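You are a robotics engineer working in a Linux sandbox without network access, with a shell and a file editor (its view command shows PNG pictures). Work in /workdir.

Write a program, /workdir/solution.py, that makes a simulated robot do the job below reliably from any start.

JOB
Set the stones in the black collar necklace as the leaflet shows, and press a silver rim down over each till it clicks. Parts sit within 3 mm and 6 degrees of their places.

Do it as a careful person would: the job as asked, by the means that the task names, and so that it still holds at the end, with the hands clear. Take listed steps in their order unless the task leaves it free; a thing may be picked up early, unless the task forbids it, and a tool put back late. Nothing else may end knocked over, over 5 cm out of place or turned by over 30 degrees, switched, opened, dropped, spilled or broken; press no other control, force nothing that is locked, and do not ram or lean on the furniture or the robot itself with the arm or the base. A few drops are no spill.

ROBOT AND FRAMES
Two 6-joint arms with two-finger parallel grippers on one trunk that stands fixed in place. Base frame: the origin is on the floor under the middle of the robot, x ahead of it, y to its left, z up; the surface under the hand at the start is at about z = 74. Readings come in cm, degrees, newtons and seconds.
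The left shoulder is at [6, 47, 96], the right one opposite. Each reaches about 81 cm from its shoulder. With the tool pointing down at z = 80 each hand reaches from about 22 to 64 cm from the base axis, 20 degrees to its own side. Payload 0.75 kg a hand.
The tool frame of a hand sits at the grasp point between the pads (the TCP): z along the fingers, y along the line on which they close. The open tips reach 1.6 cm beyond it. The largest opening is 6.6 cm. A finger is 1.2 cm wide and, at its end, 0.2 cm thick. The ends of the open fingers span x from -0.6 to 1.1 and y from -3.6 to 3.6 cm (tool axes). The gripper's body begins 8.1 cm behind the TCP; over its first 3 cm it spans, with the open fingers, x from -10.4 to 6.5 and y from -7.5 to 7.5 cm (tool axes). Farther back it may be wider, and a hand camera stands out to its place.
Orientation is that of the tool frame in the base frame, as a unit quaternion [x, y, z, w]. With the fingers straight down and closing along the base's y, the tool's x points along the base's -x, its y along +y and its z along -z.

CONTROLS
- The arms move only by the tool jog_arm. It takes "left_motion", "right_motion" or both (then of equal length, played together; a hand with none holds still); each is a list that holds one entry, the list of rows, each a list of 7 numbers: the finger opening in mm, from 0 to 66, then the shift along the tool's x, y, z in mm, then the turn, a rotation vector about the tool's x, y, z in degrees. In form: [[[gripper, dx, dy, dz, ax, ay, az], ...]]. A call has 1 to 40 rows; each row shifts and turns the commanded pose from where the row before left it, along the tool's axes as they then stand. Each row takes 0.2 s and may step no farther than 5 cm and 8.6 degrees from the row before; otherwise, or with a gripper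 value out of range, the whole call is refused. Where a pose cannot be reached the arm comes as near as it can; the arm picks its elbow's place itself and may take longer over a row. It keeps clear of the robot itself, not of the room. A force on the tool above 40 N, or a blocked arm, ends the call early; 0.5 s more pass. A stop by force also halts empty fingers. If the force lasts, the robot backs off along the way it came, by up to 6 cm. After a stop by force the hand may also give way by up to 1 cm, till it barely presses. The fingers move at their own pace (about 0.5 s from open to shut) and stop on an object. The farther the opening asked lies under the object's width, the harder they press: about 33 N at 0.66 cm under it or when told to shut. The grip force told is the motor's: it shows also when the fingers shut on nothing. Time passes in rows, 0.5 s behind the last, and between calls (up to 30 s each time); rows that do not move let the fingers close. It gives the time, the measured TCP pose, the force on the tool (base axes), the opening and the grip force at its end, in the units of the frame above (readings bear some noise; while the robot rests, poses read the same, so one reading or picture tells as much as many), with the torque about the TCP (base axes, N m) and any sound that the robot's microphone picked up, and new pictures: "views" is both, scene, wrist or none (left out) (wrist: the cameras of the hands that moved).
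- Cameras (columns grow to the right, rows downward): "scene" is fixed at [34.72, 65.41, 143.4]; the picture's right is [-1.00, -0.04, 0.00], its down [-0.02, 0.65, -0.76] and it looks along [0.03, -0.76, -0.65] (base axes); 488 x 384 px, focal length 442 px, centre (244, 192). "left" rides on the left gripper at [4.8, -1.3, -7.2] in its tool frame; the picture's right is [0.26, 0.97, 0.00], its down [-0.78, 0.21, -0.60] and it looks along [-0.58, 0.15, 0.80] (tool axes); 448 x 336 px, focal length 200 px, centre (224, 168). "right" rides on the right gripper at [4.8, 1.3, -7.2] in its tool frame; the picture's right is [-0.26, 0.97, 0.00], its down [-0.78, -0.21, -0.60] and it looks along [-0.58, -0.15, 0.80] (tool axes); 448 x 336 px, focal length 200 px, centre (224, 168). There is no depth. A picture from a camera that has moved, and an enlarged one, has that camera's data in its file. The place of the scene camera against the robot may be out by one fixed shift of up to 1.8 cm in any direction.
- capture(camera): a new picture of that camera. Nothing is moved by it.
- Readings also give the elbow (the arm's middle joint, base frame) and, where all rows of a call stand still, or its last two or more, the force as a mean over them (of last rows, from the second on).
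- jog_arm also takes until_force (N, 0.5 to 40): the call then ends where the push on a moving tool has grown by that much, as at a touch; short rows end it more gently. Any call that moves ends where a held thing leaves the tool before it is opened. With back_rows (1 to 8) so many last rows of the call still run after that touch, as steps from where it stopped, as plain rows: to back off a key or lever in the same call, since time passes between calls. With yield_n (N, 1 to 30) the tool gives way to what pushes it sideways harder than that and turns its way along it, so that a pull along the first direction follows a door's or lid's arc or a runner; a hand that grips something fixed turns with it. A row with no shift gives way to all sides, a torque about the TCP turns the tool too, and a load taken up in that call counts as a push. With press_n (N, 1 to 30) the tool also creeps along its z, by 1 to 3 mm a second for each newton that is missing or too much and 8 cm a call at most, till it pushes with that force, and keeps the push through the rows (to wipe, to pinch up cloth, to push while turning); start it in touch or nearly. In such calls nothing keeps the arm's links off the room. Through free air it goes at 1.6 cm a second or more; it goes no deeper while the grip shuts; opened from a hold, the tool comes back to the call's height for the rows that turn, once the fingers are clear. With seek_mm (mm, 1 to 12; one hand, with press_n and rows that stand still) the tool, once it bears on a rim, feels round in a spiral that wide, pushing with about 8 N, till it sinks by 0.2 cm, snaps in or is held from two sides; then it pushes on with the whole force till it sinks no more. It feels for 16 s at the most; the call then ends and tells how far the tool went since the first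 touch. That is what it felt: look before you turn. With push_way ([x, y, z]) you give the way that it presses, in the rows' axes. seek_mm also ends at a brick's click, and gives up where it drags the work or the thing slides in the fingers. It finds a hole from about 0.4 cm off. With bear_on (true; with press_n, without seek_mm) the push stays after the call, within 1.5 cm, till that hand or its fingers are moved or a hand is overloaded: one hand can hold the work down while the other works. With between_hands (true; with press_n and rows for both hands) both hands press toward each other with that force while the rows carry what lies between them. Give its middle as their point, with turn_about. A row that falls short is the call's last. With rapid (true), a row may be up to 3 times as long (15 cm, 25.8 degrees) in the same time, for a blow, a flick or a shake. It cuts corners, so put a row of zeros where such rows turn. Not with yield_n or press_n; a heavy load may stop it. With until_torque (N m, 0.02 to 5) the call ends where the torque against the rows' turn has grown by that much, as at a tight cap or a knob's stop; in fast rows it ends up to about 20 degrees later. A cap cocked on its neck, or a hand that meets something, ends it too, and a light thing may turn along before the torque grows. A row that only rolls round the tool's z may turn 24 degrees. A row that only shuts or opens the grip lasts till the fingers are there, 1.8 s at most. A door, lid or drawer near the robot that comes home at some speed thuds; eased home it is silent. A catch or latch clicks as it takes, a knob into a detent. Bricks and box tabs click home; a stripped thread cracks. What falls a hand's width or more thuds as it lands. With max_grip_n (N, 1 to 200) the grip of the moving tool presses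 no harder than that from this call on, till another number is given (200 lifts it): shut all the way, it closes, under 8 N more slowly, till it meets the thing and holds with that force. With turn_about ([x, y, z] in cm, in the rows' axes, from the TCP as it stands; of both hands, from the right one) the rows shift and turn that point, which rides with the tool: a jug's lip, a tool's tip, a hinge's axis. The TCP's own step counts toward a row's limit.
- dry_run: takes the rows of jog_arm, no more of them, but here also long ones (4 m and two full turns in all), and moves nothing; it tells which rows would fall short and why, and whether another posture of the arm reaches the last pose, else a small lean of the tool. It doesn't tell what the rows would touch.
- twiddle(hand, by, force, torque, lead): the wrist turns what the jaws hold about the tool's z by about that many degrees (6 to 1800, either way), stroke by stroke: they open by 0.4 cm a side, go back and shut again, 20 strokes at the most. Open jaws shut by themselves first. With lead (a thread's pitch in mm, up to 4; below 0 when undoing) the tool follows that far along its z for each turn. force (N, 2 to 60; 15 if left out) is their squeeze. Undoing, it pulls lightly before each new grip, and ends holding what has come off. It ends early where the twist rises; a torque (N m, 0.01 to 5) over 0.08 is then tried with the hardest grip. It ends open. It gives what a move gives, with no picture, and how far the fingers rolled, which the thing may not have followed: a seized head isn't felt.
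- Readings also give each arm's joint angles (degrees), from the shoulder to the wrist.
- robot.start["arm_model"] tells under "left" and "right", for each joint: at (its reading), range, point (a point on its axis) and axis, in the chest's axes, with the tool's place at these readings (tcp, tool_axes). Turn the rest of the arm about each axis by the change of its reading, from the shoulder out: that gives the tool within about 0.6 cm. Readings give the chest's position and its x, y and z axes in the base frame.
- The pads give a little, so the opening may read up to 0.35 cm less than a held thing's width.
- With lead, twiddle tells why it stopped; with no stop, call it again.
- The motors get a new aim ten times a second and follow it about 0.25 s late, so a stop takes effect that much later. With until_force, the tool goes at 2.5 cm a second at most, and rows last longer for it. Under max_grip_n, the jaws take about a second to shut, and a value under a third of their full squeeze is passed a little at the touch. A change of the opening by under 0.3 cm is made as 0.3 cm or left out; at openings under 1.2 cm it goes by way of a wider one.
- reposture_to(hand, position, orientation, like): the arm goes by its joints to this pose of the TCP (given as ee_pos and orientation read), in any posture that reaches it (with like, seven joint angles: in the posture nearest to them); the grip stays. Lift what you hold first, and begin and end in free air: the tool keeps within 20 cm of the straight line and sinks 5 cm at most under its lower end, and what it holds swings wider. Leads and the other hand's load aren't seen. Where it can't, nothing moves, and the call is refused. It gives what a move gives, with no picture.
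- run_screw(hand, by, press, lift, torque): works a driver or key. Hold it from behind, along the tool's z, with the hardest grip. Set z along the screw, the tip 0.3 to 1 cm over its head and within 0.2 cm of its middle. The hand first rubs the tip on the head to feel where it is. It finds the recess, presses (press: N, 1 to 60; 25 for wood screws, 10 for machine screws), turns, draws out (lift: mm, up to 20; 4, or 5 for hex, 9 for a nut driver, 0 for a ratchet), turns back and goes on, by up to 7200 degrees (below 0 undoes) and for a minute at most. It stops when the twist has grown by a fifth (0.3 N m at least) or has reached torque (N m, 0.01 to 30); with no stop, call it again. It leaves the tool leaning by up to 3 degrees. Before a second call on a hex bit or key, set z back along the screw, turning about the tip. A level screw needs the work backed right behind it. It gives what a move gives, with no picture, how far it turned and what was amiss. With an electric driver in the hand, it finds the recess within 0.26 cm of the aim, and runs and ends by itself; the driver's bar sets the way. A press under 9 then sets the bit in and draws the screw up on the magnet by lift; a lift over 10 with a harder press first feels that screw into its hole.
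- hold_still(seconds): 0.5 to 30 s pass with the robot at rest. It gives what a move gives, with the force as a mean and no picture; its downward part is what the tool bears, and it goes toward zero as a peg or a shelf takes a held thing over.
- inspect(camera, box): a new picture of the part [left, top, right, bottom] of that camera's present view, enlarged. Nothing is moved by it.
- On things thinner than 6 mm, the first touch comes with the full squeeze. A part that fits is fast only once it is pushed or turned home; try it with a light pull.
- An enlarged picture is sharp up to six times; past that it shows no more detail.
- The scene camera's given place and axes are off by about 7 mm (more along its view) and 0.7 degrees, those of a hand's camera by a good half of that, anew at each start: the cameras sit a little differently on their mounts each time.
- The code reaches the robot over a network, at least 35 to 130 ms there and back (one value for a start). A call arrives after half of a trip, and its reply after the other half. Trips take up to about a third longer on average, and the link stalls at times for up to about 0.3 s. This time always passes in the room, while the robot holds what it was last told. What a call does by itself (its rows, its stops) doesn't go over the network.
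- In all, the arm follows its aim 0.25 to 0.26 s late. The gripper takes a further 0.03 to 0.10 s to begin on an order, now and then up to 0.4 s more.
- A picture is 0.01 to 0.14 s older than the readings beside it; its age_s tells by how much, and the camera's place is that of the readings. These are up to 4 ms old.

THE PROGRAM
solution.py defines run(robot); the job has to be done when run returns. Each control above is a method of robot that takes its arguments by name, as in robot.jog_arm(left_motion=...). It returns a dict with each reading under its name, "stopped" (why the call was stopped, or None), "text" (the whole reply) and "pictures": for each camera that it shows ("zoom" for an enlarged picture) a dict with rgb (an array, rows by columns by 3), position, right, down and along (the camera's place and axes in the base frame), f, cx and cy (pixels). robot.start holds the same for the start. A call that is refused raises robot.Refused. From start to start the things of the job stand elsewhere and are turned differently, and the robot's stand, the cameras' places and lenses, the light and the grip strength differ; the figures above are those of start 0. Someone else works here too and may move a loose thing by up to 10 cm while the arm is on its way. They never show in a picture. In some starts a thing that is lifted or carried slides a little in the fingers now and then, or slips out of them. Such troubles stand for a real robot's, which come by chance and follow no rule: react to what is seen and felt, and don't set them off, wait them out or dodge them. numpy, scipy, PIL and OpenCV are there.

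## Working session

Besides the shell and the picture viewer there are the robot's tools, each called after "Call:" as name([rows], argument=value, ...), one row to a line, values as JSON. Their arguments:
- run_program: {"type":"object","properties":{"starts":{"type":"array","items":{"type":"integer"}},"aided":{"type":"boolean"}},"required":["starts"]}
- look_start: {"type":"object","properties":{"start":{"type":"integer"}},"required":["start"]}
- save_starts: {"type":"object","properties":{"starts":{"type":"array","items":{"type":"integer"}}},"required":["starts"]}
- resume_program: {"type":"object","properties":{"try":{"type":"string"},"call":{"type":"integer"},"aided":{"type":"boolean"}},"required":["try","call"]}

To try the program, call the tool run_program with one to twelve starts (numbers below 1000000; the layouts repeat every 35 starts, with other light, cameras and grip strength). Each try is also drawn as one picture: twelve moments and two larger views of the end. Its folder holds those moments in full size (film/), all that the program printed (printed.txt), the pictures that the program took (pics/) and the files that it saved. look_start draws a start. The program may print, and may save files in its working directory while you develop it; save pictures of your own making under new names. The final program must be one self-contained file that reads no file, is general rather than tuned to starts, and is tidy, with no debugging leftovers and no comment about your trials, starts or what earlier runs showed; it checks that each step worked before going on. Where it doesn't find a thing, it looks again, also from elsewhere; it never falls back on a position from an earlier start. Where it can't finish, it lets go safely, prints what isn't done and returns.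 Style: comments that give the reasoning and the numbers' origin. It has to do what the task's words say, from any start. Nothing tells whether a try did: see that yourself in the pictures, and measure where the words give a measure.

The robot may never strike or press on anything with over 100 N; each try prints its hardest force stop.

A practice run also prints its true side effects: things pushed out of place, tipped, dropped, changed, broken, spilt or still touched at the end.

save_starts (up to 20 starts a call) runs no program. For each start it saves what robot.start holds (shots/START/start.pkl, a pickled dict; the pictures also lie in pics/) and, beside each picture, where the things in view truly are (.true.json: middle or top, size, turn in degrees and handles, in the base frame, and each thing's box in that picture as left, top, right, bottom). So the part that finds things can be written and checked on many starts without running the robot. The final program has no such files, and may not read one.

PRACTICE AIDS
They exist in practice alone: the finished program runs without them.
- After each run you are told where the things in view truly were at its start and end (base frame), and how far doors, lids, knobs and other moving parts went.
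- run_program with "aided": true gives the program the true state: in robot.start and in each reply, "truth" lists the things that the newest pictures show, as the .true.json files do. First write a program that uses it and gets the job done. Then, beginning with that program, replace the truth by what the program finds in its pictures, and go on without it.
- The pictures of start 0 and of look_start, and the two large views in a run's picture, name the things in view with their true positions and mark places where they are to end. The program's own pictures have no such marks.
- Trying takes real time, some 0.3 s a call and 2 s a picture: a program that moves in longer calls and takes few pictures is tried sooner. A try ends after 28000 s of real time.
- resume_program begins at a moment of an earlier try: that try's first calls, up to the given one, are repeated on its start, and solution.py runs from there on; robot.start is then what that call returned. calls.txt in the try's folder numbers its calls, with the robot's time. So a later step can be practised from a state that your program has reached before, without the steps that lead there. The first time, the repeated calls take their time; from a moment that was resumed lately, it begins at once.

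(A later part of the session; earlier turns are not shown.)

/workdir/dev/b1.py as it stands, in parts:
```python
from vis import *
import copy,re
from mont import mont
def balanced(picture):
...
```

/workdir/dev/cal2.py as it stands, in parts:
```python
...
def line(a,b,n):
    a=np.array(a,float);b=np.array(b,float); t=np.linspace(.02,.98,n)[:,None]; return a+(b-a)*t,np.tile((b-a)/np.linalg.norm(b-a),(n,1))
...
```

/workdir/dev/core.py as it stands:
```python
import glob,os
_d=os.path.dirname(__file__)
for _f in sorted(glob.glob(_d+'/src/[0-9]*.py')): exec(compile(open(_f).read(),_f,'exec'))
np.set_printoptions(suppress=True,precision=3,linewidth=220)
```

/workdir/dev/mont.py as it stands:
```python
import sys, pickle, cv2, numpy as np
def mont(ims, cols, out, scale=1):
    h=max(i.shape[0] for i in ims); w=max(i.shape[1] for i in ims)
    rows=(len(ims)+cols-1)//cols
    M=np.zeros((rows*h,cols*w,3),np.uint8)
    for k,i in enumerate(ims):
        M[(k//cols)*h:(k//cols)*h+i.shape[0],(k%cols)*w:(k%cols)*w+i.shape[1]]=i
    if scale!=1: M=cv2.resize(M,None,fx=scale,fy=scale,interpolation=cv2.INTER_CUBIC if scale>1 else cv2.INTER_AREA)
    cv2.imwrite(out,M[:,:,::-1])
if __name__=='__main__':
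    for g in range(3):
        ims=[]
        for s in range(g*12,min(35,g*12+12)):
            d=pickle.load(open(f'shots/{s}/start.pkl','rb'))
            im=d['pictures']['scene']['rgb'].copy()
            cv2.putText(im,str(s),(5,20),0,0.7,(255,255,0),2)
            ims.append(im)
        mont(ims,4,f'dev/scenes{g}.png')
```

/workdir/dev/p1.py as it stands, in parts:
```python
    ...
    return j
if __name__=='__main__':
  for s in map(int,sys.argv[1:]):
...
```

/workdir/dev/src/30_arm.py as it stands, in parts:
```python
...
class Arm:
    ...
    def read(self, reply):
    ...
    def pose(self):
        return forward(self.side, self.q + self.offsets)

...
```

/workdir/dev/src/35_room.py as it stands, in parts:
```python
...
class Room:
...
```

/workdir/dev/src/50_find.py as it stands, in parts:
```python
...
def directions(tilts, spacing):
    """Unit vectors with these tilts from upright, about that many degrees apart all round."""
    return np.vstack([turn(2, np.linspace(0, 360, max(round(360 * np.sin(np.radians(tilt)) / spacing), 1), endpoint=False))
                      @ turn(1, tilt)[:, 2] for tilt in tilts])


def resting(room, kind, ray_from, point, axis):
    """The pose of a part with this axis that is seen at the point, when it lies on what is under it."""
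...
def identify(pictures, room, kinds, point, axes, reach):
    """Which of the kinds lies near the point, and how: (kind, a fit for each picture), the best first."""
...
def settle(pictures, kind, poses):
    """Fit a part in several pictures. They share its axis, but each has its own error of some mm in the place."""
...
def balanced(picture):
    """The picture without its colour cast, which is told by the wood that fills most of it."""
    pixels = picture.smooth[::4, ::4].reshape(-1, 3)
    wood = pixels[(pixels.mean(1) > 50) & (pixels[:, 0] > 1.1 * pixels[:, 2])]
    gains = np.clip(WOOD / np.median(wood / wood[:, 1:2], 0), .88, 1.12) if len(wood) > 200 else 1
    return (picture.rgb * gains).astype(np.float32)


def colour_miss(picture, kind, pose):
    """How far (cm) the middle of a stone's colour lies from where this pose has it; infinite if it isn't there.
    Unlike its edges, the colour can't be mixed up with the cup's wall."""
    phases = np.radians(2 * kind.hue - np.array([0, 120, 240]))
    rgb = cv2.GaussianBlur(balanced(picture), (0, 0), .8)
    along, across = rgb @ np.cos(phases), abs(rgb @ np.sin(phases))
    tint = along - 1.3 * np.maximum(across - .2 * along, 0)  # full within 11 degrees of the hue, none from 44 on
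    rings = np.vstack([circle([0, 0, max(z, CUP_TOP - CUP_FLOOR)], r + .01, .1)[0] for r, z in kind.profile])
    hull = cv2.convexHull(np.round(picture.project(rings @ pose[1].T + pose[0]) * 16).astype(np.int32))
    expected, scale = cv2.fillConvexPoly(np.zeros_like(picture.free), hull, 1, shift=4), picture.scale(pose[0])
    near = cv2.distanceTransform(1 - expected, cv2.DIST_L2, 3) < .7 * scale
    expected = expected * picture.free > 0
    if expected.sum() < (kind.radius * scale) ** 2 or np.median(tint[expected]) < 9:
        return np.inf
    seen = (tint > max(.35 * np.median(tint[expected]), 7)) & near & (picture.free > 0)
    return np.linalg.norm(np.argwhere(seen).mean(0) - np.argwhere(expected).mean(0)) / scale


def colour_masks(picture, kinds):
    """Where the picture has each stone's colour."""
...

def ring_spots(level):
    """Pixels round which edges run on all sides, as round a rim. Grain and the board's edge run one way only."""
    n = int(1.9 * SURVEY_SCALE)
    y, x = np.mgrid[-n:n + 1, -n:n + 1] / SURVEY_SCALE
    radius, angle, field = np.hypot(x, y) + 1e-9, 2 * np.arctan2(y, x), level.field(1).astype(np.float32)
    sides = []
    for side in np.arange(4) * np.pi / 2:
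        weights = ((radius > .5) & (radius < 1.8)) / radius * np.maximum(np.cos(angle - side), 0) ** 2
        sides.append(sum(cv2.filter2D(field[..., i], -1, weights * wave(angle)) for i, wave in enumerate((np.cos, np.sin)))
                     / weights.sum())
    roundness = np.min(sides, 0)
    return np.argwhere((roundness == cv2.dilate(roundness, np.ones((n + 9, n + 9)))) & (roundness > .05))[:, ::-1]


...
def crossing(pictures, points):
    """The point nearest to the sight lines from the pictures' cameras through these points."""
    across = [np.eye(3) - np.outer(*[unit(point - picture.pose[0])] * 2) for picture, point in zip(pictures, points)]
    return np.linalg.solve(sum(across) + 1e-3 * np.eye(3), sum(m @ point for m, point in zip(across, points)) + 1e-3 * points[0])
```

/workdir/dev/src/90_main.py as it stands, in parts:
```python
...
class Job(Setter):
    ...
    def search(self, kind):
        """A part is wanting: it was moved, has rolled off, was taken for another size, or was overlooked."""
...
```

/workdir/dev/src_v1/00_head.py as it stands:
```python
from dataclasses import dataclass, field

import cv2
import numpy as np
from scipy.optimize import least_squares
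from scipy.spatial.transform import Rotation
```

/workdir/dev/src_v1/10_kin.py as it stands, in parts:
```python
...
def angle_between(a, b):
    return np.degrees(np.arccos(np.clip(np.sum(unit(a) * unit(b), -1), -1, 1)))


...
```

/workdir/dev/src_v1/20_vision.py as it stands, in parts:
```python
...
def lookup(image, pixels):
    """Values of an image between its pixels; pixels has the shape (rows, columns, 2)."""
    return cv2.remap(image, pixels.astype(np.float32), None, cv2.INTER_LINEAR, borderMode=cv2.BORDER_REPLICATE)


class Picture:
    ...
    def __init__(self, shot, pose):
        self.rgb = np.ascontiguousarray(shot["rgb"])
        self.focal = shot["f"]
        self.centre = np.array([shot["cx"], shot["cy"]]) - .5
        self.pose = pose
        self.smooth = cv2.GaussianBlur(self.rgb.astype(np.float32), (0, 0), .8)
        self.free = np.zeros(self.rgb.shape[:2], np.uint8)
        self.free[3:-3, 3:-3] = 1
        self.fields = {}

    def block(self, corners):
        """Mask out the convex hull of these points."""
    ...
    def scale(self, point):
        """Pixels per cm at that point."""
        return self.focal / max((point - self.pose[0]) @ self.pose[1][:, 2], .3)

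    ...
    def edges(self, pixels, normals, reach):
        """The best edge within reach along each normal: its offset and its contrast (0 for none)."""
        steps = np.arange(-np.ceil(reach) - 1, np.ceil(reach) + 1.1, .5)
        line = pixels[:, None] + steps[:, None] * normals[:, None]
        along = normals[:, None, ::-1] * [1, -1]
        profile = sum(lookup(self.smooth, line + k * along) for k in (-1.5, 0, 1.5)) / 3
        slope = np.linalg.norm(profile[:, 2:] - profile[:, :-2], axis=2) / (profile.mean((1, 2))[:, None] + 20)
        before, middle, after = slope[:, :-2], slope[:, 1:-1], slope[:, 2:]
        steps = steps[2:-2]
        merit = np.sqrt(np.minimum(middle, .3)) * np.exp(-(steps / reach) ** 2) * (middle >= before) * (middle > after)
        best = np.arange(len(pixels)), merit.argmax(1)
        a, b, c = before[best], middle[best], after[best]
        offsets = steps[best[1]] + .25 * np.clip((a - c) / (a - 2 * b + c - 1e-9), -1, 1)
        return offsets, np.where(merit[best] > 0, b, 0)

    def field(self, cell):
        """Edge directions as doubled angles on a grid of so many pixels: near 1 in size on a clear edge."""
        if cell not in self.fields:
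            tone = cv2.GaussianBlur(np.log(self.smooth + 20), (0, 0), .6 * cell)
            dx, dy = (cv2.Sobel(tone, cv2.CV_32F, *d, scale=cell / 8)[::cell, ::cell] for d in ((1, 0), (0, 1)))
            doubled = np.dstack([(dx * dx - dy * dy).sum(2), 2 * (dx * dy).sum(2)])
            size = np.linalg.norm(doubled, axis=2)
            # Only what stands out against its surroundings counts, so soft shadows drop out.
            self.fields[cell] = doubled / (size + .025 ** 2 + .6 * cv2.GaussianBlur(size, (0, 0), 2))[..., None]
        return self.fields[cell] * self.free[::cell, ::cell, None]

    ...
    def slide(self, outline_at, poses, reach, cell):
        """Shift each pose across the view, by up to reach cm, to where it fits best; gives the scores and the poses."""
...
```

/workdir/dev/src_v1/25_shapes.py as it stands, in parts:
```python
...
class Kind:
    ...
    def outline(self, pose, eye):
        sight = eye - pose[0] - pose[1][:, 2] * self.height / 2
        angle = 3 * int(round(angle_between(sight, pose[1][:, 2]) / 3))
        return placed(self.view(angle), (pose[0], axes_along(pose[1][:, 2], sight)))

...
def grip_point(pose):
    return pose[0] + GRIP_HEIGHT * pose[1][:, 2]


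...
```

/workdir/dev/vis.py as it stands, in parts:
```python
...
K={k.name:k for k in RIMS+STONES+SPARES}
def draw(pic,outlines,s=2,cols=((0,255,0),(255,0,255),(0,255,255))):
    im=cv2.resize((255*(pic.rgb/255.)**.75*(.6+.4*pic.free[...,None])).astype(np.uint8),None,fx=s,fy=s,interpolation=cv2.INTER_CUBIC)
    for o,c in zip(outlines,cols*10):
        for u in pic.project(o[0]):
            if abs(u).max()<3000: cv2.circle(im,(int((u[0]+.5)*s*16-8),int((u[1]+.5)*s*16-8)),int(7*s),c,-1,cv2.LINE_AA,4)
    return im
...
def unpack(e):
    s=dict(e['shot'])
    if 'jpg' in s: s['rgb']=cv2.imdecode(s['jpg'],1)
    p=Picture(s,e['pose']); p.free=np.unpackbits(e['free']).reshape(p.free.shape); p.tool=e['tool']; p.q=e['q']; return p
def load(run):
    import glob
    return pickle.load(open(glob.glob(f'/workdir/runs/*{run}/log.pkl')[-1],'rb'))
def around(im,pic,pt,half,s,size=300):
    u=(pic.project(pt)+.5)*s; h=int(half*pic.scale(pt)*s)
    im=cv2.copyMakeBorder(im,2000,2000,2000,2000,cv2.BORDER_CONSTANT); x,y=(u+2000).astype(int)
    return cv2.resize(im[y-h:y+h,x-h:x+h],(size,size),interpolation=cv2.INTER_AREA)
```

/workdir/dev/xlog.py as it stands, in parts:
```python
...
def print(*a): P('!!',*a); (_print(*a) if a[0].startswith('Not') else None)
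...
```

```bash
cd /workdir/runs; ls 026_start13; grep -E "PLAN|LAY|laid|PRESS|press |!!|HALT|HOLD|SITS False|took|examined" 025_start12/out.txt | cut -c1-200 | sed -n 25,140p
```

```text
calls.txt
film
film.png
pics
printed.txt
r.png
s.png
solution.py
 417 PLAN tiny blue stone [39.4  7.8 74.6] T166 cup -73.95 left cost 34.3 slant -138 lean 28 pad [0.28 0.   1.44] open 2.8
 431   took w -0.08 off pad [-0.01  0.   -0.04] tipgap 0.26
 434   LAY [34.   18.   74.87] tilt 86 lean -53 cost 30.4
 454   laid <tiny [34.1, 18.5, 74.8] T90> 
 460 examined True tiny blue stone [34.  18.2 74.8] T91 <tiny [34.1, 18.5, 74.8] T90>
 460 PLAN tiny blue stone [34.  18.2 74.8] T91 cup -73.95 left cost 20.0 slant -54 lean 37 pad [0.64 0.   1.46] open 2.8
 475   took w -0.12 off pad [ 0.15  0.   -0.1 ] tipgap 0.31
 478   LAY [28.    0.   74.54] tilt 0 lean -53 cost 16.4
 497   laid <tiny [28.0, 0.1, 74.5] T0> 
 497 PLAN tiny blue stone [28.1 -0.3 74.6] T0 cup -73.95 right cost 2.8 slant 24 lean 24 pad [0.02 0.   1.4 ] open 2.8
 514   took w -0.12 off pad [0.02 0.   0.05] tipgap 0.29
 544 examined True large rim [ 44.  -20.8  75.6] T0 <large [44.2, -20.3, 75.5] T0>
 544 PLAN large rim [ 44.  -20.8  75.6] T0 cup 0 right cost 2.5 slant 27 lean 27 pad [-0.   0.   1.4] open 4.6
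 558   took w -0.03 off pad [-0.01  0.    0.05] tipgap 0.31
 586   press grip False 3:z-0.10,xy0.02,F6/6 8:z-0.13,xy0.02,F2/10 13:z-0.28,xy0.18,F7/14 <large [49.1, -0.1, 76.1] T0>
 586 PRESS large rim cup 0 right lean 21 cost 1.6
 606   press tips True 3:z-0.34,xy0.27,F23/3 10:z-0.54,xy0.45,F23/13 16:z-0.60,xy0.51,F15/18 SNAP <large [49.1, -0.1, 75.9] T0>
 615 examined False medium rim [ 63.7 -23.9  75.7] T1 <medium [63.3, -23.3, 75.5] T0>
 630 examined True medium rim [ 63.1 -23.9  75.6] T0 <medium [63.3, -23.3, 75.5] T0>
 630 PLAN medium rim [ 63.1 -23.9  75.6] T0 cup -27 right cost 2.7 slant 27 lean 27 pad [-0.   0.   1.4] open 4.2
 645   took w -0.08 off pad [-0.09  0.    0.04] tipgap 0.33
 660   HOLD slid True known True #129 0.58/22.2 0.80/22.8 0.34 0
 677   press grip False 3:z-0.11,xy0.04,F9/7 8:z-0.24,xy0.12,F5/12 13:z-0.32,xy0.18,F14/15 <medium [50.0, -3.6, 76.1] T0>
 677 PRESS medium rim cup -27 right lean 21 cost 1.3
 693   press tips True 3:z0.00,xy0.06,F18/8 10:z-0.08,xy0.09,F5/15 16:z-0.13,xy0.15,F21/22 SNAP <medium [50.0, -3.5, 75.9] T0>
 700 examined True small rim [ 35.8 -15.5  74.5] T0 <small [36.0, -15.2, 74.4] T0>
 709 examined True small rim [40.9  3.  75.2] T37 <small [40.9, 3.5, 75.2] T40>
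 718 examined True medium rim [ 47.6 -28.9  75.2] T32 <medium [47.7, -28.5, 75.3] T39>
 718 PLAN medium rim [ 47.6 -28.9  75.2] T32 cup 27 right cost 2.8 slant 33 lean 1 pad [-0.   0.   1.4] open 4.2
 732   took w -0.08 off pad [0.11 0.   0.11] tipgap 0.29
 766   press grip False 3:z-0.07,xy0.06,F2/7 8:z-0.22,xy0.23,F15/11 13:z-0.26,xy0.34,F3/16 <medium [49.9, 3.3, 76.1] T0>
 766 PRESS medium rim cup 27 right lean 33 cost 2.3
 786   press tips True 3:z-0.03,xy0.03,F11/9 10:z-0.13,xy0.08,F10/14 SNAP <medium [49.9, 3.3, 75.9] T0>
 786 PLAN small rim [ 35.8 -15.5  74.5] T0 cup -51.45 right cost 2.7 slant 27 lean 27 pad [-0.   0.   1.4] open 3.9
 799   took w -0.04 off pad [0.15 0.   0.07] tipgap 0.25
 824   press grip False 3:z-0.04,xy0.06,F12/8 8:z-0.12,xy0.11,F8/14 13:z-0.27,xy0.22,F7/15 <small [52.4, -6.4, 76.1] T0>
 824 PRESS small rim cup -51.45 right lean 21 cost 1.5
 842   press tips True 3:z-0.03,xy0.02,F14/9 10:z-0.10,xy0.06,F18/16 16:z-0.18,xy0.10,F8/20 SNAP <small [52.4, -6.4, 75.9] T0>
 842 PLAN small rim [40.9  3.  75.2] T37 cup 51.45 left cost 2.5 slant 27 lean -10 pad [-0.   0.   1.4] open 3.9
 857   took w -0.18 off pad [-0.06  0.   -0.06] tipgap 0.23
 859   HALT stopped in row 3 (left hand): the held thing left the tool; the commanded pose is now the  [-1.7  3.7 -0.2] heard None [40.37  2.91 77.99]
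 859 !! Trying again: stopped in row 3 (left hand): the held thing left the tool; the commanded pose is now the measured one.
 873 examined True small rim [40.9  2.4 75.2] T36 <small [40.9, 2.7, 75.2] T36>
 873 PLAN small rim [40.9  2.4 75.2] T36 cup 51.45 left cost 2.5 slant 27 lean -9 pad [-0.   0.   1.4] open 3.9
 886 !! Trying again: what the fingers hold isn't as wide as the small rim.
 895 examined True small rim [40.9  2.3 75.2] T35 <small [40.9, 2.6, 75.2] T37>
 895 PLAN small rim [40.9  2.3 75.2] T35 cup 51.45 left cost 5.5 slant -18 lean 17 pad [0.66 0.   1.4 ] open 3.9
 909   took w -0.04 off pad [-0.1   0.    0.09] tipgap 0.30
 938   press grip False 3:z-0.06,xy0.08,F16/9 8:z-0.07,xy0.07,F3/12 13:z-0.42,xy0.21,F5/14 <small [52.0, 6.0, 76.1] T0>
 938 PRESS small rim cup 51.45 left lean 21 cost 1.9
 960   press tips True 3:z-0.02,xy0.04,F18/6 10:z-0.04,xy0.06,F16/14 16:z-0.15,xy0.22,F8/21 SNAP <small [51.9, 6.0, 75.9] T0>
 968 examined True tiny rim [39.1 -4.  74.6] T177 <tiny [39.0, -3.6, 74.4] T180>
 968 PLAN tiny rim [39.1 -4.  74.6] T177 cup 73.95 right cost 34.3 slant -141 lean 37 pad [-0.    0.    1.38] open 3.6
 988   took w -0.07 off pad [0.06 0.   0.04] tipgap 0.18
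 991   LAY [39.05 -4.01 74.51] tilt 176.61211149994048 lean 37 cost 0.0
1005   laid  <tiny [39.1, -3.8, 74.4] T180>
1014 examined False tiny rim [ 46.3 -15.4  75.7] T3 <tiny [45.8, -14.6, 75.5] T0>
1028 examined True tiny rim [ 45.7 -15.1  75.6] T0 <tiny [45.8, -14.6, 75.5] T0>
1028 PLAN tiny rim [ 45.7 -15.1  75.6] T0 cup -73.95 right cost 2.6 slant 27 lean 27 pad [-0.   0.   1.4] open 3.6
1042   took w -0.07 off pad [-0.02  0.    0.  ] tipgap 0.27
1074   press grip False 3:z-0.11,xy0.03,F4/7 8:z-0.19,xy0.13,F4/11 13:z-0.34,xy0.22,F14/13 <tiny [55.0, -7.7, 76.1] T0>
1074 PRESS tiny rim cup -73.95 right lean 21 cost 1.4
1094   press tips True 3:z-0.03,xy0.04,F7/8 10:z-0.08,xy0.13,F4/14 16:z-0.18,xy0.34,F3/18 SNAP <tiny [55.0, -7.7, 75.9] T0>
1102 examined True tiny rim [39.1 -4.2 74.5] T179 <tiny [39.1, -3.8, 74.4] T180>
1102 PLAN tiny rim [39.1 -4.2 74.5] T179 cup 73.95 right cost 33.8 slant 129 lean -52 pad [0.7  0.   1.42] open 3.6
1115   took w -0.11 off pad [ 0.11  0.   -0.03] tipgap -0.13
1119   LAY [ 50.   -20.    76.38] tilt -86 lean 42 cost 29.6
1136   laid  <tiny [49.5, -18.1, 75.5] T180>
1143 examined False tiny rim [ 49.9 -20.   76.4] T86 <tiny [49.5, -18.1, 75.5] T180>
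1156 examined True tiny rim [ 49.4 -18.5  75.6] T180 <tiny [49.5, -18.1, 75.5] T180>
1156 PLAN tiny rim [ 49.4 -18.5  75.6] T180 cup 73.95 right cost 32.4 slant 129 lean -51 pad [0.72 0.   1.44] open 3.6
1169   HALT stopped in row 3 (right hand): the held thing left the tool; the commanded pose is now the [-3.2 -0.8  1.8] heard None [ 50.24 -19.45  77.45]
1169 !! Trying again: stopped in row 3 (right hand): the held thing left the tool; the commanded pose is now the measured one.
1179 examined False tiny rim [ 49.4 -18.5  75.6] T180 
1194 examined True tiny rim [ 48.  -16.5  75.6] T179 <tiny [48.1, -16.0, 75.5] T180>
1194 PLAN tiny rim [ 48.  -16.5  75.6] T179 cup 73.95 right cost 32.4 slant 129 lean -50 pad [0.7  0.   1.42] open 3.6
1206   took w -0.14 off pad [0.04 0.   0.09] tipgap -0.12
1210   LAY [ 50.   -20.    76.38] tilt -86 lean 45 cost 29.4
1229   laid  <tiny [49.1, -18.0, 75.5] T180>
1236 examined False tiny rim [ 50.  -19.9  76.4] T86 <tiny [49.1, -18.0, 75.5] T180>
1249 examined True tiny rim [ 48.9 -18.4  75.6] T180 <tiny [49.1, -18.0, 75.5] T180>
1249 PLAN tiny rim [ 48.9 -18.4  75.6] T180 cup 73.95 right cost 32.4 slant 129 lean -51 pad [0.72 0.   1.44] open 3.6
1261 !! Trying again: what the fingers hold isn't as wide as the tiny rim.
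1270 examined False tiny rim [ 48.9 -18.4  75.6] T180 <tiny [48.1, -16.4, 75.5] T180>
1285 examined True tiny rim [ 48.  -16.9  75.7] T177 <tiny [48.1, -16.4, 75.5] T180>
1285 PLAN tiny rim [ 48.  -16.9  75.7] T177 cup 73.95 right cost 32.3 slant 126 lean -51 pad [0.68 0.   1.38] open 3.6
1299   took w -0.14 off pad [0.1  0.   0.15] tipgap -0.16
1302   LAY [ 50.   -20.    76.38] tilt -86 lean 43 cost 29.3
1321   laid  <tiny [49.3, -18.0, 75.5] T180>
1328 examined False tiny rim [ 49.9 -20.   76.4] T86 <tiny [49.3, -18.0, 75.5] T180>
1343 examined True tiny rim [ 49.2 -18.5  75.6] T180 <tiny [49.3, -18.0, 75.5] T180>
1343 PLAN tiny rim [ 49.2 -18.5  75.6] T180 cup 73.95 right cost 32.4 slant 129 lean -51 pad [0.72 0.   1.44] open 3.6
1357 !! Trying again: what the fingers hold isn't as wide as the tiny rim.
1365 examined True tiny rim [ 48.2 -17.1  75.7] T175 <tiny [48.3, -16.7, 75.5] T180>
1365 PLAN tiny rim [ 48.2 -17.1  75.7] T175 cup 73.95 right cost 32.3 slant -138 lean 37 pad [0.02 0.   1.36] open 3.6
1380   took w -0.11 off pad [-0.02  0.    0.09] tipgap 0.11
1383   LAY [ 48.23 -17.12  75.64] tilt 175.3063061335891 lean 37 cost 0.0
1398   laid  <tiny [48.4, -16.5, 75.5] T180>
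1406 examined True tiny rim [ 48.2 -17.   75.6] T180 <tiny [48.4, -16.5, 75.5] T180>
1406 PLAN tiny rim [ 48.2 -17.   75.6] T180 cup 73.95 right cost 32.4 slant 129 lean -51 pad [0.72 0.   1.44] open 3.6
1419 !! Trying again: what the fingers hold isn't as wide as the tiny rim.
1428 examined False tiny rim [ 48.2 -17.   75.6] T180 <tiny [47.5, -15.4, 75.5] T180>
1443 examined True tiny rim [ 47.5 -15.8  75.6] T179 <tiny [47.5, -15.4, 75.5] T180>
1443 PLAN tiny rim [ 47.5 -15.8  75.6] T179 cup 73.95 right cost 32.5 slant 129 lean -51 pad [0.7  0.   1.44] open 3.6
1457 !! Trying again: what the fingers hold isn't as wide as the tiny rim.
1467 examined False tiny rim [ 47.5 -15.8  75.6] T179 <tiny [46.9, -14.2, 75.5] T180>
1481 examined True tiny rim [ 46.8 -14.6  75.6] T178 <tiny [46.9, -14.2, 75.5] T180>
1481 PLAN tiny rim [ 46.8 -14.6  75.6] T178 cup 73.95 right cost 32.4 slant 126 lean -52 pad [0.7  0.   1.38] open 3.6
1494 !! Trying again: what the fingers hold isn't as wide as the tiny rim.
1504 examined False tiny rim [ 46.8 -14.6  75.6] T178 <tiny [46.3, -13.1, 75.5] T180>
1510 !! Not done: 1 x tiny rim.
```

```bash
cd /workdir/dev; cat show.py vis.py; python3 show.py 025_start10 3.2 3 21 23 24 25
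```

```text
import sys
from vis import *
from mont import mont
# show.py run half cols ids...   (half=0: whole picture; negative: no overlay)
ims=[]; half=float(sys.argv[2]); L=load(sys.argv[1])
for a in sys.argv[4:]:
    if '_' in a: L=load(a); continue
    e=L[int(a)]
    for i,pp in enumerate(e['pics']):
        p=unpack(pp); outs=[]; pt=e.get('pt')
        if 'fit' in e: outs=[K[e['kind']].outline(e['fit'],p.pose[0])]; pt=grip_point(e['fit'])
        if 'best' in e: outs=[K[e['best'][0]].outline(e['best'][1][i],p.pose[0])]; pt=grip_point(e['best'][1][i])
        s=3 if half else 1; im=draw(p,outs if half>=0 else [],s)
        if half: im=around(im,p,pt,abs(half),s)
        cv2.putText(im,a+e['tag'],(3,14),0,.5,(255,255,0),1); ims.append(im)
mont(ims,int(sys.argv[3]),'m.png',1)
from core import *
import pickle
K={k.name:k for k in RIMS+STONES+SPARES}
def draw(pic,outlines,s=2,cols=((0,255,0),(255,0,255),(0,255,255))):
    im=cv2.resize((255*(pic.rgb/255.)**.75*(.6+.4*pic.free[...,None])).astype(np.uint8),None,fx=s,fy=s,interpolation=cv2.INTER_CUBIC)
    for o,c in zip(outlines,cols*10):
        for u in pic.project(o[0]):
            if abs(u).max()<3000: cv2.circle(im,(int((u[0]+.5)*s*16-8),int((u[1]+.5)*s*16-8)),int(7*s),c,-1,cv2.LINE_AA,4)
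    return im
def campose(c): return np.array(c['position'],float),Rotation.from_matrix(np.array([c['right'],c['down'],c['along']]).T).as_matrix()
def unpack(e):
    s=dict(e['shot'])
    if 'jpg' in s: s['rgb']=cv2.imdecode(s['jpg'],1)
    p=Picture(s,e['pose']); p.free=np.unpackbits(e['free']).reshape(p.free.shape); p.tool=e['tool']; p.q=e['q']; return p
def load(run):
    import glob
    return pickle.load(open(glob.glob(f'/workdir/runs/*{run}/log.pkl')[-1],'rb'))
def around(im,pic,pt,half,s,size=300):
    u=(pic.project(pt)+.5)*s; h=int(half*pic.scale(pt)*s)
    im=cv2.copyMakeBorder(im,2000,2000,2000,2000,cv2.BORDER_CONSTANT); x,y=(u+2000).astype(int)
    return cv2.resize(im[y-h:y+h,x-h:x+h],(size,size),interpolation=cv2.INTER_AREA)
```

View /workdir/dev/m.png

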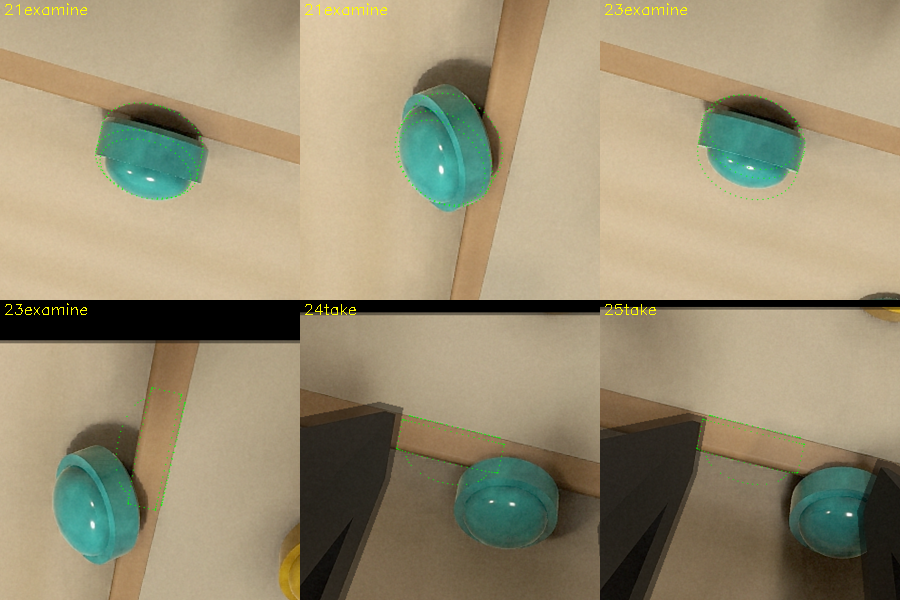

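```bash
cd /workdir/dev; cp -r src src_v2; python3 - <<'E'
import re
def sub(f,a,b,n=1):
    s=open('src/'+f).read(); assert s.count(a)>=1,(f,a); open('src/'+f,'w').write(s.replace(a,b) if n==0 else s.replace(a,b,n))
sub('00_head.py','from dataclasses','import copy\nfrom dataclasses')
sub('20_vision.py','''        self.fields = {}

    def block''','''        self.heeded = np.ones_like(self.free)
        self.fields = {}

    def heeding(self, mask):
        """A copy in which edges count only on this mask."""
        other = copy.copy(self)
        other.heeded, other.fields = mask, {}
        return other

    def block''')
sub('20_vision.py','''(middle >= before) * (middle > after)
''','''(middle >= before) * (middle > after)
        merit *= lookup(self.heeded, line[:, 2:-2])
''')
sub('20_vision.py',"return self.fields[cell] * self.free[::cell, ::cell, None]","return self.fields[cell] * (self.free * self.heeded)[::cell, ::cell, None]")
sub('50_find.py','''def colour_miss(picture, kind, pose):
    """How far (cm) the middle of a stone's colour lies from where this pose has it; infinite if it isn't there.
    Unlike its edges, the colour can't be mixed up with the cup's wall."""
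    phases = np.radians(2 * kind.hue - np.array([0, 120, 240]))
    rgb = cv2.GaussianBlur(balanced(picture), (0, 0), .8)
    along, across = rgb @ np.cos(phases), abs(rgb @ np.sin(phases))
    tint = along - 1.3 * np.maximum(across - .2 * along, 0)  # full within 11 degrees of the hue, none from 44 on
''','''def tint_of(picture, kind):
    """How much of a stone's colour each pixel has: all within 11 degrees of its hue, none from 44 on."""
    phases = np.radians(2 * kind.hue - np.array([0, 120, 240]))
    rgb = cv2.GaussianBlur(balanced(picture), (0, 0), .8)
    along, across = rgb @ np.cos(phases), abs(rgb @ np.sin(phases))
    return along - 1.3 * np.maximum(across - .2 * along, 0)


def colour_miss(picture, kind, pose):
    """How far (cm) the middle of a stone's colour lies from where this pose has it; infinite if it isn't there.
    Unlike its edges, the colour can't be mixed up with the cup's wall."""
    tint = tint_of(picture, kind)
''')
E
cat > c1.py <<'E'
import sys,glob
from vis import *
from mont import mont
ims=[]
for run in sys.argv[1:]:
    L=load(run); seen=set()
    for i,e in enumerate(L):
        k=e.get('kind') or (e['best'][0] if 'best' in e else None)
        if not k or not K[k].hue or e['tag'] not in ('take','examine','watch') or (k,e['tag']) in seen: continue
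        if k[:3] not in ('sma','tin'): continue
        seen.add((k,e['tag'])); p=unpack(e['pics'][-1]); pose=e.get('fit') or e['best'][1][-1]
        m=next(colour_masks(p,[K[k]])).astype(np.uint8)
        im=(255*(p.rgb/255.)**.7).astype(np.uint8).copy()
        cv2.drawContours(im,cv2.findContours(m,cv2.RETR_LIST,cv2.CHAIN_APPROX_NONE)[0],-1,(0,255,0),1)
        ims.append(around(im,p,grip_point(pose),1.8,1,160))
mont(ims,6,'m.png',1)
E
python3 c1.py 025_start0 025_start10 025_start12 025_start13 025_start21 025_start33
```

```text
(no output)
```

View /workdir/dev/m.png

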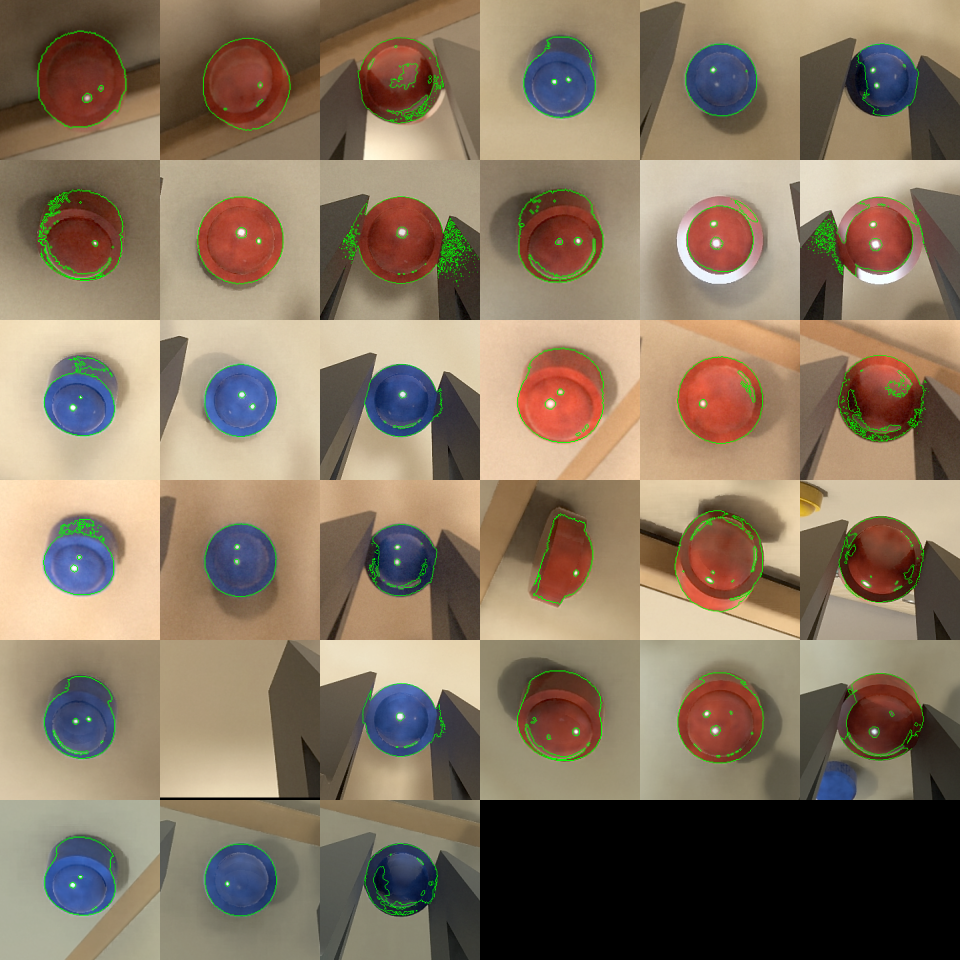

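```bash
cd /workdir/dev; python3 - <<'E'
def sub(f,a,b,n=1):
    s=open('src/'+f).read(); assert s.count(a)>=1,(f,a); open('src/'+f,'w').write(s.replace(a,b) if n==0 else s.replace(a,b,n))
sub('50_find.py','''def tint_of(picture, kind):
    """How much of a stone's colour each pixel has: all within 11 degrees of its hue, none from 44 on."""
    phases = np.radians(2 * kind.hue - np.array([0, 120, 240]))
    rgb = cv2.GaussianBlur(balanced(picture), (0, 0), .8)
    along, across = rgb @ np.cos(phases), abs(rgb @ np.sin(phases))
    return along - 1.3 * np.maximum(across - .2 * along, 0)


def colour_miss(picture, kind, pose):
    """How far (cm) the middle of a stone's colour lies from where this pose has it; infinite if it isn't there.
    Unlike its edges, the colour can't be mixed up with the cup's wall."""
    tint = tint_of(picture, kind)
''','''def colour_miss(picture, kind, pose):
    """How far (cm) the middle of a stone's colour lies from where this pose has it; infinite if it isn't there.
    Unlike its edges, the colour can't be mixed up with the cup's wall."""
    phases = np.radians(2 * kind.hue - np.array([0, 120, 240]))
    rgb = cv2.GaussianBlur(balanced(picture), (0, 0), .8)
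    along, across = rgb @ np.cos(phases), abs(rgb @ np.sin(phases))
    tint = along - 1.3 * np.maximum(across - .2 * along, 0)  # full within 11 degrees of the hue, none from 44 on
''')
sub('50_find.py','''def ring_spots(''','''def narrowed(picture, kind, point):
    """For a stone, only edges near its colour count: the board's side looks much like a stone on its edge.
    Shade and glare take up to 0.35 cm off the colour."""
    if not kind.hue:
        return picture
    off_colour = 1 - cv2.medianBlur(next(colour_masks(picture, [kind])).astype(np.uint8), 5)
    return picture.heeding((cv2.distanceTransform(off_colour, cv2.DIST_L2, 3) < .35 * picture.scale(point)).astype(np.uint8))


def ring_spots(''')
E
cat > c2.py <<'E'
# benchmark of the two-view identification on logged examine pictures
import sys,glob,re,time,pickle
from vis import *
def cases():
    out=[]
    for d in sorted(glob.glob('/workdir/runs/0[2-9]*/log.pkl')):
        if d.split('/')[3][:3]<'023': continue
        try: lines=open(d.replace('log.pkl','out.txt')).read().split('\n'); L=pickle.load(open(d,'rb'))
        except Exception: continue
        for a,b in zip(lines,lines[1:]):
            m=re.search(r'identify #(\d+)',a); t=re.findall(r'<(\w+) \[([-\d., ]+)\] T(\d+)>',b)
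            if m and 'examined' in b and len(t)==1 and 'best' in L[int(m[1])]: out.append((d.split('/')[3]+'#'+m[1],L[int(m[1])],t[0][0],eval(t[0][1]),int(t[0][2])))
    return out
if __name__=='__main__':
    C=cases(); print(len(C)); part=int(sys.argv[1]); bad=0; t0=time.time()
    for name,e,size,pos,tilt in C[part::2]:
        pics=[unpack(p) for p in e['pics']]; room=Room(e['collar']); kinds=[K[k] for k in e['kinds']]
        pics=[narrowed(p,kinds[0],e['pt']) for p in pics]
        r=identify(pics,room,kinds,e['pt'],directions(range(0,181,15),15),1.8)
        k,f=r[0]; T=angle_between(f[0].pose[1][:,2],UP); ratio=sum(x.matched for x in f)/sum(x.length for x in f)
        mids=[x.pose[0]+x.pose[1][:,2]*k.height/2 for x in f]; c=crossing(pics,mids)
        ok=k.name.startswith(size) and abs(T-tilt)<15
        if not ok or ratio<.55 or (len(r)>1 and sum(map(merit,r[0][1]))-sum(map(merit,r[1][1]))<1.2):
            print('OK ' if ok else 'BAD',name,size,tilt,'|',' | '.join('%s T%.0f m%.1f d%.1f'%(k.name[:12],angle_between(f[0].pose[1][:,2],UP),sum(map(merit,f)),np.linalg.norm(f[0].pose[0]-f[1].pose[0])) for k,f in r[:3]),'r%.2f'%ratio,flush=True)
    print('time',time.time()-t0)
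E
(python3 c2.py 0 > o1.txt &  python3 c2.py 1 > o2.txt; wait); cat o1.txt o2.txt
```

```text
268
BAD 024_start0#126 small 56 | small red st T31 m2.3 d0.3 | small red st T123 m0.3 d0.1 | small red st T146 m0.2 d0.2 r0.48
OK  024_start0#186 small 0 | small red st T10 m1.4 d0.6 | small red st T89 m-0.6 d0.5 | small red st T89 m-1.6 d0.6 r0.46
OK  024_start0#699 large 23 | large rim T23 m5.0 d0.2 | medium rim T15 m-3.4 d1.1 | medium rim T165 m-7.3 d0.8 r0.49
OK  024_start0#721 large 3 | large rim T12 m0.7 d0.4 | large rim T31 m-4.0 d0.2 | large rim T167 m-6.7 d0.9 r0.41
OK  024_start0#748 large 3 | large rim T1 m6.7 d0.3 | large rim T33 m-1.6 d0.7 | large rim T163 m-4.1 d0.4 r0.52
OK  024_start0#758 large 3 | large rim T12 m0.2 d0.3 | large rim T11 m-2.8 d0.4 | large rim T168 m-4.9 d0.7 r0.40
OK  024_start0#800 large 3 | large rim T9 m4.1 d0.2 | large rim T168 m-4.3 d0.8 | large rim T151 m-5.2 d0.9 r0.47
OK  024_start0#815 large 3 | large rim T12 m1.4 d0.3 | large rim T173 m-2.4 d0.8 | large rim T28 m-4.2 d0.3 r0.43
OK  024_start0#832 large 3 | large rim T7 m6.6 d0.2 | large rim T168 m-4.0 d0.6 | large rim T150 m-5.8 d0.8 r0.52
OK  024_start0#840 large 3 | large rim T7 m6.0 d0.3 | large rim T168 m-4.1 d0.6 | large rim T32 m-4.9 d0.5 r0.51
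BAD 024_start12#154 small 0 | small red st T16 m5.4 d0.5 | small red st T167 m4.5 d0.6 | small red st T138 m3.2 d0.4 r0.59
OK  024_start12#222 tiny 167 | tiny blue st T168 m8.8 d0.1 | tiny blue st T12 m7.7 d0.1 | tiny blue st T169 m0.7 d0.4 r0.79
OK  024_start12#236 tiny 167 | tiny blue st T167 m7.7 d0.0 | tiny blue st T13 m6.7 d0.1 | tiny blue st T137 m0.3 d0.3 r0.72
BAD 024_start12#257 tiny 0 | tiny blue st T180 m5.5 d0.1 | tiny blue st T12 m3.3 d0.6 | tiny blue st T11 m2.5 d0.5 r0.64
BAD 024_start12#261 tiny 3 | tiny blue st T32 m2.6 d0.3 | tiny blue st T137 m2.6 d0.5 | tiny blue st T35 m2.1 d0.6 r0.51
BAD 024_start12#283 tiny 3 | tiny blue st T177 m3.3 d0.8 | tiny blue st T135 m2.7 d0.5 | tiny blue st T31 m2.7 d0.4 r0.54
BAD 024_start13#80 large 3 | large purple T178 m6.9 d0.1 | large purple T2 m5.5 d0.1 | large purple T157 m0.1 d0.3 r0.58
BAD 024_start13#1312 small 0 | small red st T179 m7.1 d0.2 | small red st T32 m3.2 d0.2 | small red st T144 m1.7 d0.1 r0.65
BAD 024_start33#102 tiny 0 | tiny blue st T179 m3.5 d0.1 | tiny blue st T13 m2.8 d0.5 | tiny blue st T147 m2.4 d0.2 r0.55
OK  025_start0#104 large 23 | large rim T21 m6.0 d0.5 | large rim T33 m-5.0 d0.6 | large rim T75 m-7.4 d3.3 r0.51
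OK  025_start0#151 small 38 | small rim T35 m5.2 d0.3 | tiny rim T73 m1.6 d3.5 | tiny rim T138 m-3.2 d2.1 r0.53
BAD 025_start10#23 medium 48 | medium teal  T166 m0.6 d1.0 | medium teal  T13 m-0.0 d0.3 | medium teal  T151 m-2.6 d0.5 r0.42
BAD 025_start12#121 medium 0 | large rim T1 m1.8 d1.0 | large rim T177 m-0.8 d0.8 | large rim T27 m-4.3 d1.2 r0.43
OK  025_start12#139 medium 39 | medium rim T32 m3.9 d0.3 | large rim T121 m2.5 d3.4 | medium rim T143 m0.6 d0.8 r0.48
BAD 025_start12#200 tiny 0 | medium rim T123 m-8.4 d2.6 | large rim T166 m-11.0 d1.3 | large rim T120 m-11.4 d2.5 r0.21
BAD 025_start12#236 tiny 180 | tiny rim T146 m1.1 d1.8 | small rim T134 m-3.9 d1.7 | large rim T32 m-9.1 d1.5 r0.43
BAD 025_start12#241 tiny 180 | tiny rim T164 m0.8 d1.3 | small rim T177 m-1.6 d1.3 | small rim T152 m-3.4 d1.9 r0.42
BAD 025_start12#248 tiny 180 | large rim T27 m-5.5 d1.5 | large rim T149 m-6.7 d1.1 | large rim T151 m-8.0 d1.6 r0.31
OK  025_start12#253 tiny 180 | tiny rim T175 m5.0 d1.2 | small rim T165 m-2.9 d1.7 | small rim T151 m-3.0 d1.7 r0.53
BAD 025_start12#261 tiny 180 | small rim T166 m-0.1 d1.3 | small rim T152 m-1.4 d1.6 | small rim T165 m-2.1 d1.5 r0.40
BAD 025_start12#266 tiny 180 | medium rim T176 m-6.0 d1.2 | large rim T164 m-6.6 d2.1 | large rim T164 m-9.2 d1.5 r0.28
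BAD 025_start12#271 tiny 180 | medium rim T164 m-5.6 d1.7 | large rim T164 m-7.1 d2.2 | large rim T166 m-8.1 d1.4 r0.29
BAD 025_start13#114 tiny 0 | tiny blue st T180 m5.6 d0.2 | tiny blue st T2 m4.4 d0.2 | tiny blue st T134 m0.7 d0.5 r0.65
BAD 025_start13#198 medium 180 | large rim T154 m-9.9 d1.9 | large rim T75 m-13.0 d1.2 | large rim T117 m-14.2 d2.0 r0.24
time 215.63488149642944
268
OK  024_start0#183 small 0 | small red st T3 m5.6 d0.7 | small red st T178 m4.8 d0.3 | small red st T136 m0.3 d0.5 r0.60
BAD 024_start0#695 large 23 | medium rim T20 m-1.4 d1.6 | large rim T150 m-7.3 d1.8 | medium rim T167 m-7.4 d1.3 r0.37
OK  024_start0#715 large 3 | large rim T11 m-2.4 d0.7 | large rim T14 m-4.1 d0.4 | large rim T60 m-4.4 d2.4 r0.36
OK  024_start0#728 large 3 | large rim T5 m8.1 d0.2 | large rim T168 m-4.0 d0.3 | large rim T120 m-5.7 d2.8 r0.54
OK  024_start0#752 large 3 | large rim T9 m1.2 d0.2 | large rim T148 m-5.2 d0.7 | large rim T46 m-6.7 d1.0 r0.42
OK  024_start0#764 large 3 | large rim T10 m3.1 d0.2 | large rim T29 m-4.6 d0.3 | large rim T166 m-6.2 d0.4 r0.45
OK  024_start0#809 large 3 | large rim T9 m1.8 d0.2 | large rim T35 m-4.5 d0.4 | large rim T165 m-5.7 d0.5 r0.43
OK  024_start0#822 large 3 | large rim T9 m3.4 d0.2 | large rim T31 m-2.1 d0.3 | large rim T33 m-3.4 d0.5 r0.46
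OK  024_start0#851 large 3 | large rim T7 m5.5 d0.2 | large rim T34 m-4.0 d0.4 | large rim T163 m-5.3 d0.8 r0.50
BAD 024_start0#867 small 3 | medium rim T3 m3.5 d0.8 | small rim T11 m1.7 d0.1 | large rim T1 m-3.4 d0.7 r0.47
BAD 024_start12#47 medium 0 | medium teal  T15 m3.8 d0.5 | medium teal  T167 m3.4 d0.3 | medium teal  T152 m3.2 d0.5 r0.52
OK  024_start12#63 medium 180 | medium teal  T170 m1.3 d1.5 | medium teal  T166 m-0.8 d1.4 | medium teal  T11 m-0.9 d1.5 r0.44
BAD 024_start12#153 small 0 | small red st T165 m3.9 d0.5 | small red st T15 m3.8 d0.5 | small red st T40 m2.8 d0.2 r0.54
BAD 024_start12#260 tiny 3 | tiny blue st T170 m2.3 d0.4 | tiny blue st T18 m2.1 d0.5 | tiny blue st T163 m1.9 d0.5 r0.50
OK  024_start12#282 tiny 3 | tiny blue st T11 m2.8 d0.4 | tiny blue st T166 m2.5 d0.3 | tiny blue st T32 m2.2 d0.7 r0.52
BAD 024_start12#297 tiny 3 | tiny blue st T178 m4.0 d0.2 | tiny blue st T44 m2.4 d0.6 | tiny blue st T138 m2.3 d0.8 r0.57
BAD 024_start12#309 tiny 3 | tiny blue st T176 m5.0 d0.2 | tiny blue st T30 m4.2 d0.4 | tiny blue st T136 m3.5 d0.2 r0.61
OK  024_start12#353 medium 0 | medium rim T1 m6.4 d1.0 | large rim T16 m-4.2 d1.0 | large rim T148 m-6.7 d0.6 r0.53
BAD 024_start13#82 large 3 | large purple T166 m2.5 d0.5 | large purple T14 m1.9 d0.2 | large purple T10 m0.0 d0.2 r0.47
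BAD 024_start13#1315 small 0 | small red st T179 m6.9 d0.2 | small red st T148 m3.5 d0.2 | small red st T141 m1.3 d0.3 r0.65
OK  024_start13#1344 tiny 0 | tiny blue st T14 m-0.0 d1.0 | tiny blue st T163 m-0.2 d0.8 | tiny blue st T14 m-1.7 d0.9 r0.40
BAD 024_start13#1419 tiny 0 | small rim T0 m1.8 d1.2 | medium rim T149 m-6.5 d0.5 | large rim T15 m-8.1 d0.7 r0.44
OK  024_start33#112 tiny 0 | tiny blue st T10 m3.5 d0.3 | tiny blue st T177 m2.6 d0.1 | tiny blue st T33 m2.2 d0.1 r0.55
OK  024_start33#134 medium 0 | medium rim T2 m5.7 d0.5 | large rim T165 m-5.4 d1.4 | large rim T15 m-6.0 d1.4 r0.52
BAD 024_start33#271 small 0 | medium rim T15 m-4.1 d0.9 | medium rim T153 m-7.6 d1.2 | large rim T32 m-12.4 d1.5 r0.32
OK  025_start0#177 tiny 0 | tiny rim T1 m4.0 d0.9 | tiny rim T35 m-3.7 d1.0 | small rim T22 m-5.8 d1.2 r0.51
BAD 025_start10#21 medium 48 | medium teal  T166 m0.1 d0.8 | medium teal  T13 m-1.0 d0.1 | medium teal  T30 m-2.0 d0.2 r0.40
OK  025_start12#138 small 40 | small rim T37 m3.1 d0.2 | small rim T137 m-1.2 d0.8 | medium rim T75 m-4.1 d2.1 r0.48
BAD 025_start12#224 tiny 180 | small rim T163 m0.0 d1.6 | small rim T135 m-1.4 d1.7 | large rim T165 m-5.8 d2.0 r0.40
OK  025_start13#63 medium 0 | medium teal  T1 m8.4 d0.3 | medium teal  T179 m8.0 d0.2 | medium teal  T153 m-2.4 d0.2 r0.67
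OK  025_start13#182 medium 0 | medium rim T0 m2.9 d0.7 | large rim T9 m-2.5 d1.4 | large rim T12 m-3.9 d1.3 r0.46
OK  025_start33#126 medium 0 | medium rim T8 m-0.1 d0.4 | large rim T1 m-0.7 d1.4 | large rim T179 m-3.4 d1.3 r0.40
OK  025_start33#170 small 0 | small rim T1 m4.3 d0.4 | medium rim T15 m-3.6 d1.2 | medium rim T167 m-7.5 d0.6 r0.50
time 215.55248141288757
```

```bash
cd /workdir/dev; cat > c3.py <<'E'
from vis import *
from mont import mont
L=load('025_start10'); ims=[]
for n in (21,23):
    e=L[n]; pics=[unpack(p) for p in e['pics']]; room=Room(e['collar']); k=K[e['kinds'][0]]
    pics=[narrowed(p,k,e['pt']) for p in pics]; axes=directions(range(0,181,15),15)
    merits,poses=zip(*[p.slide(lambda pose:k.outline(pose,p.pose[0]),[resting(room,k,p.pose[0],e['pt'],a) for a in axes],1.8,max(1,round(.08*p.scale(e['pt'])))) for p in pics])
    tot=sum(merits); true=np.array([-np.sin(np.radians(48)),0,np.cos(np.radians(48))]); o=np.argsort(-tot)
    print([(int(angle_between(axes[i],UP)),round(tot[i],1)) for i in o[:12]])
    i=angle_between(axes,true).argmin(); print('true',axes[i],list(o).index(i),merits[0][i],merits[1][i], pics[0].scale(e['pt']))
    f=settle(pics,k,[p[i] for p in poses]); print(f[0].pose[1][:,2],[(x.matched,x.length) for x in f],sum(map(merit,f)))
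    for p,x,g in zip(pics,f,poses): ims.append(around(draw(p,[k.outline(x.pose,p.pose[0]),k.outline(g[i],p.pose[0])],3),p,e['pt'],2.2,3))
mont(ims,4,'m.png',1)
E
python3 c3.py
```

```text
[(164, np.float64(13.6)), (179, np.float64(13.3)), (164, np.float64(13.1)), (149, np.float64(13.0)), (164, np.float64(12.3)), (149, np.float64(12.3)), (30, np.float64(12.2)), (15, np.float64(12.1)), (15, np.float64(12.0)), (149, np.float64(12.0)), (149, np.float64(11.9)), (134, np.float64(11.9))]
true [-0.695  0.13   0.707] 16 3.541857712994734 7.689746350384109 46.49217230403628
[-0.655  0.102  0.749] [(np.float64(5.094424849094713), np.float64(11.709717350519597)), (np.float64(7.214625529690405), np.float64(16.682394983304512))] 0.9522054452554736
[(164, np.float64(14.2)), (164, np.float64(13.3)), (149, np.float64(13.0)), (179, np.float64(13.0)), (149, np.float64(12.8)), (164, np.float64(12.5)), (149, np.float64(12.4)), (15, np.float64(12.3)), (15, np.float64(12.3)), (0, np.float64(12.2)), (30, np.float64(12.0)), (134, np.float64(12.0))]
true [-0.695  0.13   0.707] 16 3.7561627061335585 7.784840815404619 46.38655359538957
[-0.741 -0.003  0.672] [(np.float64(9.274698291434593), np.float64(11.417481173049923)), (np.float64(12.475495799527948), np.float64(15.104894275171771))] 11.141243911673863
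```

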